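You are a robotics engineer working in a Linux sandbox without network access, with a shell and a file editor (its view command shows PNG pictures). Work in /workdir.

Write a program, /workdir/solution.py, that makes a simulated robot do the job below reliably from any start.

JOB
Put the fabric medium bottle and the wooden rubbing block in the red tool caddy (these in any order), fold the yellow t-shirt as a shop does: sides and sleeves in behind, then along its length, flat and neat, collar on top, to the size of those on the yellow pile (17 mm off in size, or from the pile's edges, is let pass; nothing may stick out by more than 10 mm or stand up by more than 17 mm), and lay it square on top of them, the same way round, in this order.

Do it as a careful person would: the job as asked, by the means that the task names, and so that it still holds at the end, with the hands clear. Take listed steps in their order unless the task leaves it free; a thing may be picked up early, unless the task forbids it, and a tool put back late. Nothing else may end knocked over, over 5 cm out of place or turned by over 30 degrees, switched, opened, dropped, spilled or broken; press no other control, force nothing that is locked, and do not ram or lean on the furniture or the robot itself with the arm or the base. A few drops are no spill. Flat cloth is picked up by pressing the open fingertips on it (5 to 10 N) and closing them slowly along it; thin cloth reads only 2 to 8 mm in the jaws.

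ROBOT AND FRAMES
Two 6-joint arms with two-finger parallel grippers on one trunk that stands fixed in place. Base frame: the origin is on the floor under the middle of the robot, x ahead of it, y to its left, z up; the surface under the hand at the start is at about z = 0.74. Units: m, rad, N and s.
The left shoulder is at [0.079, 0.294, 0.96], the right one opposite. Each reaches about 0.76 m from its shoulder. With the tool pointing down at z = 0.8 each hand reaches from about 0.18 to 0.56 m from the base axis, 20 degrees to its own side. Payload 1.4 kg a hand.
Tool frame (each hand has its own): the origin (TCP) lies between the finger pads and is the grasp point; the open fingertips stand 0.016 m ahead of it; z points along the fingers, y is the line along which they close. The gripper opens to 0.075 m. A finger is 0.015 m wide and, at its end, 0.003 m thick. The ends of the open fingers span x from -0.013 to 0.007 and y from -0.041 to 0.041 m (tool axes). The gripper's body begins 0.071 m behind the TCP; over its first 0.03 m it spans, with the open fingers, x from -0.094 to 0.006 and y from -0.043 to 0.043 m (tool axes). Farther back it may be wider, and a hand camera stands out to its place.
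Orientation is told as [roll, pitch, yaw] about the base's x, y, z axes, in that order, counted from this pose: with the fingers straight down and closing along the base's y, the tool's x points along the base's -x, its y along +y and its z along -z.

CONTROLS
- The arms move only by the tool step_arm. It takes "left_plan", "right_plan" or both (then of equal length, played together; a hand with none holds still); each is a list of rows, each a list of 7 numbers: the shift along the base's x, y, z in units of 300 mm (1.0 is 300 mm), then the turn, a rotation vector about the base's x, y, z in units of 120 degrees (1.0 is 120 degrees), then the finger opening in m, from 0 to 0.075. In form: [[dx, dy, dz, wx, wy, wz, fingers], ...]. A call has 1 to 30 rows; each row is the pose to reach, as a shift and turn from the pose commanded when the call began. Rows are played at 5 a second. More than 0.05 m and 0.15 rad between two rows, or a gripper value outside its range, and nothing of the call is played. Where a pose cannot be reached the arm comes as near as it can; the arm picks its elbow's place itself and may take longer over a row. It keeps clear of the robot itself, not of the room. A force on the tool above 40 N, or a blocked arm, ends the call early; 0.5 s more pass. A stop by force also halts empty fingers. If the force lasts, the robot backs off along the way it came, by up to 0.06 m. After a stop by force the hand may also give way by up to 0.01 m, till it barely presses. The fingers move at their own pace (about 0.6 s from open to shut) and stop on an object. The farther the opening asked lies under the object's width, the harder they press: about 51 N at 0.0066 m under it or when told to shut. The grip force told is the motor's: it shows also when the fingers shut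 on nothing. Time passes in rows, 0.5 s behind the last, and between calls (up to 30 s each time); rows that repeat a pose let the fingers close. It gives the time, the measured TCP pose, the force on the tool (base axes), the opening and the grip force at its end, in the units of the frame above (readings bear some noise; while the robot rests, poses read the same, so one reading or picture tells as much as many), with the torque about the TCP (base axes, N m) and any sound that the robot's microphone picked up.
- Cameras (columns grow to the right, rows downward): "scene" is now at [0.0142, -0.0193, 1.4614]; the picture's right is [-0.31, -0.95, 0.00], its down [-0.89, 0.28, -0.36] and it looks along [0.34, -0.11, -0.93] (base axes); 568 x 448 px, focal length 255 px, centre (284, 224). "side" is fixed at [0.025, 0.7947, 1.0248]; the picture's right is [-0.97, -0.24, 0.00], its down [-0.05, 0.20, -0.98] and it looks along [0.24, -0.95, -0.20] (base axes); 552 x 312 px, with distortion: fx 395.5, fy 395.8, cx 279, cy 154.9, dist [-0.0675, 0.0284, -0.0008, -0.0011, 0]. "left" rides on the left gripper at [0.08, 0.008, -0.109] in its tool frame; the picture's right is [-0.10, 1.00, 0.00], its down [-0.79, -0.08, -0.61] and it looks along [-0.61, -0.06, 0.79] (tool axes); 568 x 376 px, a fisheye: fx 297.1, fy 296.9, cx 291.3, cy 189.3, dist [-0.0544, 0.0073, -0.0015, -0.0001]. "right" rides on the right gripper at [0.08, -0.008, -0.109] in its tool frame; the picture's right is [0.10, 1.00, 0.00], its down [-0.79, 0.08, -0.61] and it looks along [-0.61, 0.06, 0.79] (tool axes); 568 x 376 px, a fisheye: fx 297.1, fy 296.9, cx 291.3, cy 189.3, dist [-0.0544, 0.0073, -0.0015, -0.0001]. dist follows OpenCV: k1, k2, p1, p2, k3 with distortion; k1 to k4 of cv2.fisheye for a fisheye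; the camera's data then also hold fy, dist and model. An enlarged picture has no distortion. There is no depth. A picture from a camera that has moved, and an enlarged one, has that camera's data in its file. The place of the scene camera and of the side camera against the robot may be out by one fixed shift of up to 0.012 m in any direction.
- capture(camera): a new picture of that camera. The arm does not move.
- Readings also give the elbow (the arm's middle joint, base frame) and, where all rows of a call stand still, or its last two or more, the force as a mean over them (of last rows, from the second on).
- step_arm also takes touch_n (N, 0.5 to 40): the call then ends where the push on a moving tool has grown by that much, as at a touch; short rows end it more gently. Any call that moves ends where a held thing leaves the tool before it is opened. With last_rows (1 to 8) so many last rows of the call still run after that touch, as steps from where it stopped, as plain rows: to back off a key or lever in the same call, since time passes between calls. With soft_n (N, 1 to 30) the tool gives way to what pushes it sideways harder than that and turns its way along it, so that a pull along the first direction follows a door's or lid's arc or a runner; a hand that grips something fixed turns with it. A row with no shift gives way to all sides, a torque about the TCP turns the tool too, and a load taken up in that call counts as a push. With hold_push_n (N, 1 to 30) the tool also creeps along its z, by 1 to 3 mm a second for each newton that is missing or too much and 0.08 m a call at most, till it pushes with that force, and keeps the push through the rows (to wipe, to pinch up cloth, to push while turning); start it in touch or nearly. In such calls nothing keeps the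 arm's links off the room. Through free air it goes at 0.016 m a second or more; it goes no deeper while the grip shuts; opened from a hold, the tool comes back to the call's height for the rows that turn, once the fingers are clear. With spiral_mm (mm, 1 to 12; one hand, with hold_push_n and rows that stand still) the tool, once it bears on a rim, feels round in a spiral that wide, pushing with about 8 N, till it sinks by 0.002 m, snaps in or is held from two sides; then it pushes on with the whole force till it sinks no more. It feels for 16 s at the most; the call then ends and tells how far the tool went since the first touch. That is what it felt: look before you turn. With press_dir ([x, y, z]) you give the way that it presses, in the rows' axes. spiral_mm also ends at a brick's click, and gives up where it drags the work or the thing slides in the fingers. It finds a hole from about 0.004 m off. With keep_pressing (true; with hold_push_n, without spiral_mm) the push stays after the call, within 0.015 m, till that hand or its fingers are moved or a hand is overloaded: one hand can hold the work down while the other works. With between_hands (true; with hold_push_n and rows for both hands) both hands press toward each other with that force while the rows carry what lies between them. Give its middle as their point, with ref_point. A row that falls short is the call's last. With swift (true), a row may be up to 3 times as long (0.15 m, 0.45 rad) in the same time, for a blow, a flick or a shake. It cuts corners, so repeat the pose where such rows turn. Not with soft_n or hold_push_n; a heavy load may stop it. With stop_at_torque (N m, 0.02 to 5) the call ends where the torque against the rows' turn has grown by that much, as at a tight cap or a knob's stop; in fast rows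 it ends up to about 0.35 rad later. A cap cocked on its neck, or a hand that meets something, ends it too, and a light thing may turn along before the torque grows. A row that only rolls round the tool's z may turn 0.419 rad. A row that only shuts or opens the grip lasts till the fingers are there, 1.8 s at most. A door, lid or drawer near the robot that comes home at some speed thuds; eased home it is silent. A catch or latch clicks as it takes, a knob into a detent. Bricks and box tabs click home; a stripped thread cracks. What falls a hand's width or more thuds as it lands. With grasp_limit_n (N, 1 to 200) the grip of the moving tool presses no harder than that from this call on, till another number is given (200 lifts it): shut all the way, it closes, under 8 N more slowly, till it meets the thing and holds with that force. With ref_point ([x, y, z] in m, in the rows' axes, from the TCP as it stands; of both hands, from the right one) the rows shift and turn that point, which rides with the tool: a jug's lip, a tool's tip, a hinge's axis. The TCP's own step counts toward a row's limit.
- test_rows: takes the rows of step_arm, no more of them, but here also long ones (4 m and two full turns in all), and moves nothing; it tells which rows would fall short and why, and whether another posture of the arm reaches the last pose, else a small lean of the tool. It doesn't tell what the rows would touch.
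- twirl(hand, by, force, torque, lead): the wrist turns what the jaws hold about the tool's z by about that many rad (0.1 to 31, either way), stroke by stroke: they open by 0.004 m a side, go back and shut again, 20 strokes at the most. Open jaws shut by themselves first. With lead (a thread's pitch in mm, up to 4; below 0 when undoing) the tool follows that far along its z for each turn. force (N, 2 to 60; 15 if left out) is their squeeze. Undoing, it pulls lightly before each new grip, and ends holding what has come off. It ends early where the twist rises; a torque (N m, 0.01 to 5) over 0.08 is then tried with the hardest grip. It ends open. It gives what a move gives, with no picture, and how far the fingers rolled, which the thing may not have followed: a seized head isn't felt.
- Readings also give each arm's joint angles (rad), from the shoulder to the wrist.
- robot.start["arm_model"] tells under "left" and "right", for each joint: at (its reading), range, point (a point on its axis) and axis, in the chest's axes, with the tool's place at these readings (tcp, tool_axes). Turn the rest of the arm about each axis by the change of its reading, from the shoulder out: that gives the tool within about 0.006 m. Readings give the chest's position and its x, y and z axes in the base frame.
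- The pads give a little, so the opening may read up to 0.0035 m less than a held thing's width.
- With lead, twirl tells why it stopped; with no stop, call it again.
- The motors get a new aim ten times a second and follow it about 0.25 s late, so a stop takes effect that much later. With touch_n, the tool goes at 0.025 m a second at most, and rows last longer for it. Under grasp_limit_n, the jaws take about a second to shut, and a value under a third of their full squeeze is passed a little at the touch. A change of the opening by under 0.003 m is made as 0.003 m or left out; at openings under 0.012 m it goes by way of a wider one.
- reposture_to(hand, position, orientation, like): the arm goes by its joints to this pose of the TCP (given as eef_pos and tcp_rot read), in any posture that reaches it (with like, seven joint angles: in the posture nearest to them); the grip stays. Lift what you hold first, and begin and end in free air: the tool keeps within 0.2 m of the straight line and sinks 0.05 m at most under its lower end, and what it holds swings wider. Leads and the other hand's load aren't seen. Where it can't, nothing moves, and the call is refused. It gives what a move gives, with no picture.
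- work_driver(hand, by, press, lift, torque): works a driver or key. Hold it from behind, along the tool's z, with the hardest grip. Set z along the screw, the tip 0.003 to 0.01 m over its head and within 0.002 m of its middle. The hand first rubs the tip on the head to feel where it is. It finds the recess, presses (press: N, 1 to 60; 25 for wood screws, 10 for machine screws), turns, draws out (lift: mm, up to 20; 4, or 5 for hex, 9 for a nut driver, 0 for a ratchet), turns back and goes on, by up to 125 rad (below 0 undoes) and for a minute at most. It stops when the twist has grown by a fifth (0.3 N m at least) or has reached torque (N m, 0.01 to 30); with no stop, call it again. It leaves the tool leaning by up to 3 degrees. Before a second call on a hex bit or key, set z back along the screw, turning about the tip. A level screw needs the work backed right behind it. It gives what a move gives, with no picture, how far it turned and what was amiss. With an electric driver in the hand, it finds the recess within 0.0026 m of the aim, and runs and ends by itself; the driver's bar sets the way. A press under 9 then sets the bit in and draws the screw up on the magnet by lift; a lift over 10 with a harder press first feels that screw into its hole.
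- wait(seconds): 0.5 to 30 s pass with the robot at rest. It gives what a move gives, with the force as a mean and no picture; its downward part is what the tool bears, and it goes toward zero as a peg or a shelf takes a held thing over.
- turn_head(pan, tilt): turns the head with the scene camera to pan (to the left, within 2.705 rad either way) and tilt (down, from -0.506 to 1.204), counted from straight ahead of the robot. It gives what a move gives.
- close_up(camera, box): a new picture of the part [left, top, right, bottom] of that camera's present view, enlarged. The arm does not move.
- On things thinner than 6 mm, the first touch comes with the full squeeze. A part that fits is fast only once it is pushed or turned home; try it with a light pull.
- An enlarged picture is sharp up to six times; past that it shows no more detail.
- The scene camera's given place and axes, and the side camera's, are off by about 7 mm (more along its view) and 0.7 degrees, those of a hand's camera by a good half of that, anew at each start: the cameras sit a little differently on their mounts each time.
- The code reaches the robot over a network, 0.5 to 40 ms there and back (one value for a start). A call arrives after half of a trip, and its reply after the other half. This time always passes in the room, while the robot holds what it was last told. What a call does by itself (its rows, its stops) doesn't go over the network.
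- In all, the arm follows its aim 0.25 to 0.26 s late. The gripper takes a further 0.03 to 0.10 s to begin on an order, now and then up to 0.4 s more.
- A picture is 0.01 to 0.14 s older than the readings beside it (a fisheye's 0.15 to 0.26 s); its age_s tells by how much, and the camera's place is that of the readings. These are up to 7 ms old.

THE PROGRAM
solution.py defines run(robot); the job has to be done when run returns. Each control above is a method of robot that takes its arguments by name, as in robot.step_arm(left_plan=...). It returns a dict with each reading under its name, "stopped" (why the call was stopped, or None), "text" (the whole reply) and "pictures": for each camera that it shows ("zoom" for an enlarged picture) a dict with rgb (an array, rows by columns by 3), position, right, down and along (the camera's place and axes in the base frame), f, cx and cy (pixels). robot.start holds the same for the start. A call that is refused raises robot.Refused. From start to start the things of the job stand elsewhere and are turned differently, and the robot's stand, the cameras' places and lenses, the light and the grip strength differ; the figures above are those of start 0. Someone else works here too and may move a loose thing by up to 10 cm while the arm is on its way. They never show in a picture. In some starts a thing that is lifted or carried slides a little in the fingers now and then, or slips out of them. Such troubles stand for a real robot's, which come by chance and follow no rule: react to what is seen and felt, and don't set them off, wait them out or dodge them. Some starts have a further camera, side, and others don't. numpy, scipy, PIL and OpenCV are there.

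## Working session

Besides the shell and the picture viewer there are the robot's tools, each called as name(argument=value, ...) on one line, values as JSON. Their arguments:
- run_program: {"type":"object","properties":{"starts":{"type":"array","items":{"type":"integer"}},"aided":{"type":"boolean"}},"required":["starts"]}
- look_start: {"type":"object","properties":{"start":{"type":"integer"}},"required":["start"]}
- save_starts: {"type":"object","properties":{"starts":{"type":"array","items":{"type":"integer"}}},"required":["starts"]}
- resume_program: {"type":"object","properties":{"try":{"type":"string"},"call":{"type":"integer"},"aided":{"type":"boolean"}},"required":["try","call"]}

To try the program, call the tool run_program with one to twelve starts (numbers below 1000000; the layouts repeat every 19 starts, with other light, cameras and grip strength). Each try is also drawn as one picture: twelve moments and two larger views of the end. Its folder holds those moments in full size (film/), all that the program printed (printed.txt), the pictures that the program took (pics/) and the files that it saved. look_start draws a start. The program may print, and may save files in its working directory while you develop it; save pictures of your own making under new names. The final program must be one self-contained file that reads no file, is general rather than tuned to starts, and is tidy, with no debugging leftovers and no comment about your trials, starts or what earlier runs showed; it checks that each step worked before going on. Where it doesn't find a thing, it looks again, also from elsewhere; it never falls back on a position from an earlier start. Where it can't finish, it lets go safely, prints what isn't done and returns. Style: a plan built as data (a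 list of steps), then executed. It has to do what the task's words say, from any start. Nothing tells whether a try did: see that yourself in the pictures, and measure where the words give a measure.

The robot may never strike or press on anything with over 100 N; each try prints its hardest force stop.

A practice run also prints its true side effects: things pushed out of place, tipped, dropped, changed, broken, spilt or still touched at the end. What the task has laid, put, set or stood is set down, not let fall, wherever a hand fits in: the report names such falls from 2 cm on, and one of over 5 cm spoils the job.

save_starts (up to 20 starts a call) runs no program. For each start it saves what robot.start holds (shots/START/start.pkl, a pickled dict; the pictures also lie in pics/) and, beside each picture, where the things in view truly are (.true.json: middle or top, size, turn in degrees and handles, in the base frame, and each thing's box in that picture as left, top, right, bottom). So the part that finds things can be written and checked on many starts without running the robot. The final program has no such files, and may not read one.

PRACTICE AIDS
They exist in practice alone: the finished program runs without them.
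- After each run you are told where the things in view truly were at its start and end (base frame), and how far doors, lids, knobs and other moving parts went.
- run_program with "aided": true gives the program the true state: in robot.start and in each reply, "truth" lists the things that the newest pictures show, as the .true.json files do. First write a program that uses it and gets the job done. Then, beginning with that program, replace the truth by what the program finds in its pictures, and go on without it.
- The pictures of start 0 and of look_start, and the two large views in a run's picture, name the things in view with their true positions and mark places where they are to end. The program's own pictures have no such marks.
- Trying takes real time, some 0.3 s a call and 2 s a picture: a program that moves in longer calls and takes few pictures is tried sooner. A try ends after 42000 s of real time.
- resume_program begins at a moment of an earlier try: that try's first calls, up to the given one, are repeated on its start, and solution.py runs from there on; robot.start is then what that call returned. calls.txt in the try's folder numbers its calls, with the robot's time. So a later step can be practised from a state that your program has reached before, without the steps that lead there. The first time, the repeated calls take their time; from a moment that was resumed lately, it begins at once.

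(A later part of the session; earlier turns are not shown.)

View /workdir/dev/t.png

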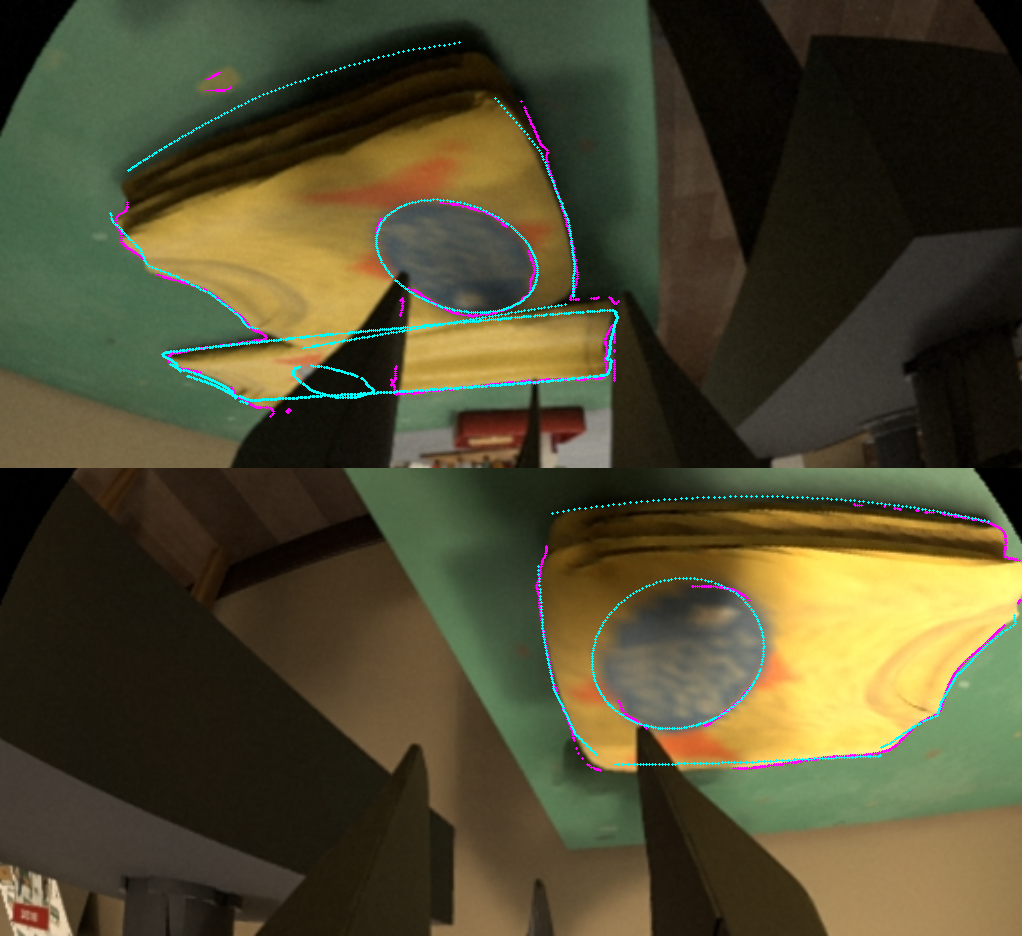

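```bash
cd /workdir; wc -l src/*.py; cat src/a_head.py src/b_view.py
```

```text
  100 src/a_head.py
  194 src/b_view.py
   91 src/c_find.py
  227 src/d_arms.py
  292 src/e_job.py
  292 src/f_fold.py
   25 src/g_run.py
 1221 total
"""Put the bottle and the block in the caddy, fold the t-shirt and lay it on the pile.

The shirt lies face up, so each fold is made by pinching its line at both ends, lifting it until
the part to be hidden hangs free, and laying the line down over that part. The last fold needs
both hands over the pile, so the pile is drawn in for it and slid back to its place afterwards.

Points are in the base frame, in metres; angles are in degrees.
"""
import copy
import itertools
from dataclasses import dataclass, replace

import cv2
import numpy as np
from scipy import ndimage
from scipy.spatial import cKDTree
from scipy.spatial.transform import Rotation

HANDS = ("left", "right")
SIDES = {"left": 1, "right": -1}
UP = np.array([0.0, 0.0, 1.0])
LEVEL = np.diag([1.0, 1.0, 0.0])
CORNERS = np.array([(0.5, 0.5), (0.5, -0.5), (-0.5, -0.5), (-0.5, 0.5)])

TABLE_Z = 0.74
CLOTH_Z = 0.743
PILE_Z = 0.78
TABLE_AREA = (0.15, 0.90, -0.85, 0.45)


class Trouble(Exception):
    """A step did not work and cannot be put right."""


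# ---------------------------------------------------------------- geometry

def unit(angle):
    return np.array([np.cos(np.radians(angle)), np.sin(np.radians(angle))])


def heading(vector):
    return float(np.degrees(np.arctan2(vector[1], vector[0])))


def raised(points, z):
    """Plane points at height z."""
    points = np.asarray(points, float)[..., :2]
    return np.concatenate([points, np.full(points.shape[:-1] + (1,), z)], -1)


def box_round(points, margin):
    """(least x, greatest x, least y, greatest y) round some points."""
    points = np.atleast_2d(points)[:, :2]
    low, high = points.min(0) - margin, points.max(0) + margin
    return low[0], high[0], low[1], high[1]


def normed(vectors):
    return vectors / (np.linalg.norm(vectors, axis=-1, keepdims=True) + 1e-12)


def trace(corners, z, step=0.002):
    """An outline along some corners, with the cloth on its left: rows of x, y, z and the way into the cloth."""
    corners = np.asarray(corners)
    points = np.vstack([np.linspace(a, b, 1 + int(np.linalg.norm(b - a) / step), endpoint=False)
                        for a, b in zip(corners, corners[1:])])
    return np.hstack([raised(points, z), normed(np.gradient(points, axis=0))[:, ::-1] * [-1, 1]])


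@dataclass(frozen=True)
class Frame:
    """A place on the table with a direction: u runs along it, v to the left of it."""
    origin: np.ndarray
    angle: float

    @property
    def axes(self):
        return np.array([unit(self.angle), unit(self.angle + 90)])

    def at(self, uv):
        return self.origin + np.asarray(uv, float) @ self.axes

    def local(self, points):
        return (np.asarray(points, float)[..., :2] - self.origin) @ self.axes.T

    def shifted(self, uv):
        return Frame(self.at(uv), self.angle)

    def place(self, outline):
        """An outline given in this frame, in the base frame."""
        return np.column_stack([self.at(outline[:, :2]), outline[:, 2], outline[:, 3:] @ self.axes])


def rectangle(points):
    """The least rectangle round some points: its frame (u along the longer side), length and width."""
    centre, size, angle = cv2.minAreaRect((points * 1000).astype(np.float32))
    if size[0] < size[1]:
        size, angle = size[::-1], angle + 90
    return Frame(np.array(centre) / 1000, (angle + 90) % 180 - 90), size[0] / 1000, size[1] / 1000


# ---------------------------------------------------------------- pictures

# Each colour is a test on log(red / green) and log(green / blue), balanced on the green table top.
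TABLE_COLOUR = (-0.28, 0.28)
COLOURS = {
    "table": lambda red, yellow: (red < -0.11) & (yellow > 0.08) & (yellow < 0.55),
    "cool": lambda red, yellow: (red < -0.08) & (yellow < 0.55),
    "cloth": lambda red, yellow: (red > -0.1) & (yellow > 0.54) & (yellow - red > 0.42),
    "orange": lambda red, yellow: (red > 0.3) & (yellow > 0.45),
    "print": lambda red, yellow: (red < 0.12) & (yellow < 0.28),
    "caddy": lambda red, yellow: (red > 0.55) & (yellow > -0.05) & (yellow < 0.55),
    "cap": lambda red, yellow: (red > 0.22) & (yellow < -0.04),
    "wood": lambda red, yellow: (red > 0.04) & (red < 0.55) & (yellow > 0.24) & (yellow < 0.66) & (abs(yellow - red - 0.26) < 0.26),
}


def down_to(rise, rays):
    """How far some rays have gone in the plane when they have risen by so much."""
    return rays[..., :2] * rise / np.minimum(rays[..., 2:], -1e-3)


class View:
    """A picture with its camera."""

    def __init__(self, picture):
        self.position = np.array(picture["position"], float)
        self.axes = np.array([picture[name] for name in ("right", "down", "along")], float)
        self.focal = np.array([picture["f"], picture.get("fy", picture["f"])], float)
        self.centre = np.array([picture["cx"], picture["cy"]], float)
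        self.fisheye = picture["dist"] if picture.get("model") == "fisheye" else None
        logs = np.log(cv2.GaussianBlur(np.asarray(picture["rgb"], np.float32), (0, 0), 0.9) + 4)
        self.light = logs.mean(2)
        self.redness = logs[..., 0] - logs[..., 1]
        self.yellowness = logs[..., 1] - logs[..., 2]
        table = self.colour("table")
        if table.mean() > 0.02:
            self.redness += TABLE_COLOUR[0] - np.median(self.redness[table])
            self.yellowness += TABLE_COLOUR[1] - np.median(self.yellowness[table])
        overexposed = logs[..., 0] > np.log(252)
        self.redness[overexposed] = np.maximum(self.redness[overexposed], 0.1)

    def moved(self, motion, about):
        """The same picture, its camera shifted by motion[:3] and turned about a point by motion[3:]."""
        turn = Rotation.from_rotvec(motion[3:]).as_matrix()
        view = copy.copy(self)
        view.position = about + turn @ (self.position - about) + motion[:3]
        view.axes = self.axes @ turn.T
        return view

    def _lens(self, angle):
        return angle * (1 + sum(k * angle ** (2 * i + 2) for i, k in enumerate(self.fisheye)))

    def project(self, points):
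        seen = (np.asarray(points, float) - self.position) @ self.axes.T
        if self.fisheye is None:
            return self.centre + self.focal * seen[..., :2] / np.maximum(seen[..., 2:], 1e-4)
        radius = np.linalg.norm(seen[..., :2], axis=-1, keepdims=True) + 1e-12
        angle = np.minimum(np.arctan2(radius, seen[..., 2:]), 1.6)
        return self.centre + self.focal * seen[..., :2] / radius * self._lens(angle)

    def rays(self, pixels):
        """The directions in which some pixels look."""
        rays = (pixels - self.centre) / self.focal
        if self.fisheye is None:
            return raised(rays, 1.0) @ self.axes
        radius = np.linalg.norm(rays, axis=-1, keepdims=True) + 1e-12
        angles = np.linspace(0, 1.6, 400)
        angle = np.interp(radius, self._lens(angles), angles)
        return np.concatenate([rays / radius * np.sin(angle), np.cos(angle)], -1) @ self.axes

    def ground(self, pixels, z):
        """Where the rays of some pixels meet the level z."""
        return self.position[:2] + down_to(z - self.position[2], self.rays(pixels))

    def sample(self, image, points):
        """What an image of this view holds at some points in space."""
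        columns, rows = self.project(points).astype(int).T
        return image.take(np.ravel_multi_index((rows, columns), image.shape, mode="clip"))

    def colour(self, name):
        """The pixels of one of the COLOURS."""
        return COLOURS[name](self.redness, self.yellowness) & (self.light > np.log(24))

    def patches(self, mask, box, heights, least_area, cell=0.001):
        """Connected sets of plane points that show on the mask at all the heights, the largest first."""
        grid = np.stack(np.meshgrid(np.arange(box[0], box[1], cell), np.arange(box[2], box[3], cell),
                                    indexing="ij"), -1)
        mask = mask.astype(np.float32)
        hit = np.ones(grid.shape[:2], bool)
        for z in heights:
            pixels = (self.project(raised(grid, z)) - 0.5).astype(np.float32)
            hit &= cv2.remap(mask, pixels[..., 0], pixels[..., 1], cv2.INTER_LINEAR) > 0.5
        hit = ndimage.binary_opening(ndimage.binary_fill_holes(hit), iterations=2)
        labels, _ = ndimage.label(hit)
        areas = np.bincount(labels.ravel())[1:] * cell ** 2
        return [grid[labels == k + 1] for k in np.argsort(-areas) if areas[k] >= least_area]

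    def cloth_edges(self):
        """Where the yellow cloth meets the green table or the blue print: rows of a pixel and the way into the cloth."""
        yellow = ndimage.binary_erosion(self.colour("cloth") & (self.light > np.log(45)), iterations=2)
        if not yellow.any():
            return np.zeros((0, 4))
        warmth = self.redness + self.yellowness
        level = warmth - np.median(warmth[yellow]) + 0.5
        cool = ndimage.binary_erosion(self.colour("cool"))
        near = ndimage.maximum_filter(yellow, 13) & ndimage.maximum_filter(cool, 33)
        inward = normed(np.stack(np.gradient(cv2.GaussianBlur(level, (0, 0), 1.5))[::-1], -1))
        here, found = level[:-1, :-1], []
        for step, there in (((1, 0), level[:-1, 1:]), ((0, 1), level[1:, :-1])):
            rows, columns = np.nonzero((here * there < 0) & near[:-1, :-1])
            part = here[rows, columns] / (here[rows, columns] - there[rows, columns])
            found.append(np.hstack([np.stack([columns, rows], -1) + 0.5 + np.outer(part, step), inward[rows, columns]]))
        return np.concatenate(found)

    def outline(self, edges, z):
        """Edges of the picture as an outline at height z."""
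        points = self.ground(edges[:, :2], z)
        along = self.ground(edges[:, :2] + edges[:, :1:-1] * [-1, 1], z) - points
        return np.hstack([raised(points, z), normed(along)[:, ::-1] * [-1, 1]])

    def fingertip(self, guess, reach=36):
        """The pixel at the top of the dark finger that stands up near a guess."""
        left, top = (guess - reach).astype(int)
        light = np.exp(self.light[top:top + 3 * reach, left:left + 2 * reach])
        dark = np.percentile(light, 6)
        labels, _ = ndimage.label(light < dark + 0.45 * (np.percentile(light[:reach // 2], 25) - dark))
        rows, columns = np.nonzero(labels == np.bincount(labels[-1], minlength=2)[1:].argmax() + 1)
        return np.array([left + columns[rows < rows.min() + 3].mean(), top + rows.min()]) + 0.5 if len(rows) else guess


def camera_shift(view, fingertips):
    """How far a hand's camera sits from its given place, to judge by its two fingertips; None if they are unclear."""
    expected = view.project(fingertips)
    misses = (np.array([view.fingertip(pixel) for pixel in expected]) - expected).ravel()
    slopes = np.stack([(view.project(fingertips - nudge) - expected).ravel() / 0.001 for nudge in np.eye(3) * 0.001], 1)
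    shift = np.linalg.solve(slopes.T @ slopes + np.eye(3) / 0.005 ** 2, slopes.T @ misses)
    return shift if np.abs(misses - slopes @ shift).max() < 2 and np.linalg.norm(shift) < 0.025 else None


def rough_motions(view, edges, outline, about, spread):
    """Of many likely motions of a camera, the few that bring most edge pixels near an outline."""
    motions = np.random.default_rng(0).uniform(-3, 3, (1500, 6)) * np.where(np.array(spread) > 0.019, spread, 0)
    turns = Rotation.from_rotvec(motions[:, 3:]).as_matrix()
    places = (about + turns @ (view.position - about) + motions[:, :3])[:, None]
    rises, edges = outline[:, 2].mean() - places[..., 2:], edges[::1 + len(edges) // 150]
    runs = down_to(rises, view.rays(edges[:, :2]) @ turns.transpose(0, 2, 1))
    inward = np.broadcast_to(view.outline(edges, CLOTH_Z)[:, 3:], runs.shape)
    gaps, _ = cKDTree(outline[:, [0, 1, 3, 4]] * [1, 1, 0.01, 0.01]).query(
        np.dstack([places[..., :2] + runs, 0.01 * inward]), distance_upper_bound=0.06)
    angles = gaps / np.hypot(np.linalg.norm(runs, axis=2), rises[..., 0])
    costs = np.minimum(angles / 0.05, 1).mean(1) + 0.004 * np.square(motions / spread).sum(1)
    return motions[costs.argsort()[:4]]


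def refined(motion, view, edges, outline, about, spread):
    """The best motion near a given one, what it costs, and how many edge pixels it lays on the outline."""
    prior, onward = 1 / np.square(spread), raised(outline[:, :2:-1] * [0.001, -0.001], 0.0)
    for slack in (14, 10, 7, 7, 5, 5, 3.5, 3.5, 2.5, 2.5):
        now = view.moved(motion, about)
        pixels = now.project(outline[:, :3])
        normals = normed(now.project(outline[:, :3] + onward) - pixels)[:, ::-1] * [1, -1]
        gaps, nearest = cKDTree(np.hstack([pixels, 10 * normals])).query(edges * [1, 1, 10, 10])
        points, pixels, normals = outline[nearest, :3], pixels[nearest], normals[nearest]
        misses = ((edges[:, :2] - pixels) * normals).sum(1)
        gaps = np.maximum(abs(misses), gaps - 4)
        slopes = np.stack([((view.moved(motion + nudge, about).project(points) - pixels) * normals).sum(1) / 1e-4
                           for nudge in np.eye(6) * 1e-4], 1)
        weights = (np.hypot(3.0, 0.008 * slopes[:, 2]) * (1 + (gaps / slack) ** 2)) ** -2
        motion = motion + np.linalg.solve(slopes.T @ (slopes * weights[:, None]) + np.diag(prior),
                                          slopes.T @ (weights * misses) - prior * motion)
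    return motion, np.minimum(gaps / 5, 1).sum() + 2 * prior @ motion ** 2, 2 * int((gaps < 2.5).sum())


def register(view, outline, about, spread):
    """The motion of a camera that lays an outline on the cloth edges that it shows.

    spread says how far the camera may be off, for each of the six parts of the motion. Also
    returns the number of edge pixels that then lie on the outline.
    """
    edges = view.cloth_edges()[::2]
    if len(edges) < 20:
        return np.zeros(6), 0
    motion, _, matched = min((refined(start, view, edges, outline, about, spread)
                              for start in (np.zeros(6), *rough_motions(view, edges, outline, about, spread))),
                             key=lambda result: result[1])
    return motion, matched


def chart(view, box, z):
    """The cloth edges that a view shows inside a box, as an outline at height z."""
    outline = view.outline(view.cloth_edges(), z)
    outline = outline[(outline[:, :2] > box[::2]).all(1) & (outline[:, :2] < box[1::2]).all(1)]
    return outline[np.unique(np.round(outline[:, :2] / 0.0015), axis=0, return_index=True)[1]]
```

```bash
cd /workdir; cat src/c_find.py
```

```text
# ---------------------------------------------------------------- finding things

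# The left half of the flat shirt: u from the hem to the collar, v from the middle line.
HALF_SHIRT = np.array([(0, 0), (0, 0.1665), (0.2605, 0.1665), (0.2463, 0.2037), (0.336, 0.26), (0.345, 0.255),
                       (0.398, 0.1645), (0.4263, 0.0943), (0.4364, 0.0683), (0.4496, 0.0544),
                       (0.438, 0.035), (0.434, 0)])
SHIRT_OUTLINE = trace(np.vstack([HALF_SHIRT * [1, -1], HALF_SHIRT[-2::-1]]), CLOTH_Z)
SHIRT_MIDDLE, PRINT_ON_SHIRT = np.array([0.227, 0.0]), np.array([0.276, 0.017])

# A shirt of the pile, from its middle: its four sides and the oval of its print.
FOLDED_LENGTH, FOLDED_WIDTH = 0.227, 0.184
PRINT_ON_PILE, PRINT_RADII = np.array([-0.057, 0.017]), np.array([0.0355, 0.057])
CIRCLE = unit(np.arange(0, 360, 2)).T
PILE_FLANKS = {1: [(0.085, 0.089), (-0.1, 0.08)], -1: [(-0.09, -0.087), (-0.07, -0.09), (-0.01, -0.094), (0.087, -0.091)]}
PILE_COLLAR = [(0.087, -0.091), (0.0914, -0.085), (0.099, -0.058), (0.109, -0.044), (0.102, -0.025),
               (0.0974, 0.002), (0.102, 0.035), (0.1095, 0.053), (0.103, 0.06)]
PILE_FOLD = [(-0.103, 0.08), (-0.109, 0.04), (-0.112, 0), (-0.109, -0.05), (-0.1, -0.082)]
PILE_TOP = np.vstack([trace(PILE_COLLAR, PILE_Z - 0.009), trace(PRINT_ON_PILE + CIRCLE[::-1] * PRINT_RADII, PILE_Z - 0.002, 1)])
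# The pile's outline for the scene camera, and for a camera low on its left (1) or right (-1).
PILE_OUTLINE = np.vstack([PILE_TOP, trace(PILE_FLANKS[-1], PILE_Z - 0.009)])
PILE_FROM = {side: np.vstack([PILE_TOP, trace(PILE_FOLD, PILE_Z - 0.007), trace(PILE_FLANKS[-side], PILE_Z - 0.003),
                              trace(PILE_FLANKS[side], TABLE_Z + 0.006)]) for side in (1, -1)}

CADDY_SIZE, CADDY_HEIGHT = np.array([0.19, 0.13]), 0.04


def cloth_patches(view, box, heights, least_area, cell=0.001):
    cloth = view.colour("cloth") | view.colour("orange")
    if not cloth.any():
        return []
    lit = view.light > np.percentile(view.light[cloth], 75) - 1.0
    return view.patches(ndimage.binary_closing(cloth & lit, iterations=2), box, heights, least_area, cell)


def guess_shirt(view):
    """A rough frame for the flat shirt: the origin in the middle of the hem, u toward the collar."""
    patches = cloth_patches(view, TABLE_AREA, [CLOTH_Z], 0.12, cell=0.003)
    if not patches:
        return None
    edges = cKDTree(chart(view, box_round(patches[0], 0.02), CLOTH_Z)[:, :2])
    frames = [Frame(patches[0].mean(0), angle).shifted(-SHIRT_MIDDLE) for angle in range(-180, 180, 4)]
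    return min(frames, key=lambda frame: np.minimum(edges.query(frame.at(SHIRT_OUTLINE[::4, :2]))[0], 0.03).mean())


def fit_outline(view, guess, outline, tilt=1e-4):
    """The frame in which an outline lies on the cloth, and the error in the camera's height and tilt that it shows."""
    motion, matched = register(view, guess.place(outline), view.position, [0.03, 0.03, tilt, tilt, tilt, 0.1])
    if matched < 200:
        return None
    turn, foot = -np.degrees(motion[5]), view.position[:2]
    frame = Frame(Frame(foot, turn).at(guess.origin - foot - motion[:2]), guess.angle + turn)
    return frame, motion * [0, 0, 1, 1, 1, 0]


def find_prints(view, box, z):
    """The frames of the blue ovals on the shirts' chests: u toward the collar, the long axis along v."""
    cloth = view.colour("cloth") | view.colour("orange")
    for oval in view.patches(ndimage.binary_closing(view.colour("print"), iterations=2), box, [z], 0.004):
        spreads, axes = np.linalg.eigh(np.cov(oval.T))
        frame = Frame(oval.mean(0), (heading(axes[:, 0]) + 90) % 180 - 90)
        around = raised(frame.at(CIRCLE * (PRINT_RADII + 0.008)), z)
        if 4 * np.sqrt(spreads[1]) < 0.15 and view.sample(cloth, around).mean() > 0.7:
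            yield frame


def find_caddy(view, box):
    for patch in view.patches(ndimage.binary_closing(view.colour("caddy"), iterations=3), box,
                              [TABLE_Z + 0.008, TABLE_Z + CADDY_HEIGHT - 0.002], 0.008, cell=0.002):
        frame, *size = rectangle(patch)
        if np.abs(size - CADDY_SIZE).max() < 0.028:
            return frame
    return None


def find_bottle(view, box):
    """The frame of the standing bottle, found by its cap, the brightest pink patch."""
    caps = [patch for patch in view.patches(view.colour("cap"), box, [TABLE_Z + 0.094, TABLE_Z + 0.1], 0.00015)
            if rectangle(patch)[1] < 0.04]
    caps.sort(key=lambda patch: view.sample(view.light, raised(patch, TABLE_Z + 0.1)).mean())
    return Frame(caps[-1].mean(0), 0.0) if caps else None


def find_block(view, box):
    """The frame of the block, u along its length."""
    wood = ndimage.binary_closing(view.colour("wood") & ~view.colour("cloth"), iterations=2)
    for patch in view.patches(wood, box, [TABLE_Z + 0.024, TABLE_Z + 0.034], 0.0015):
        frame, length, width = rectangle(patch)
        if 0.05 < length < 0.09 and 0.028 < width < 0.058:
            return frame
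    return None
```

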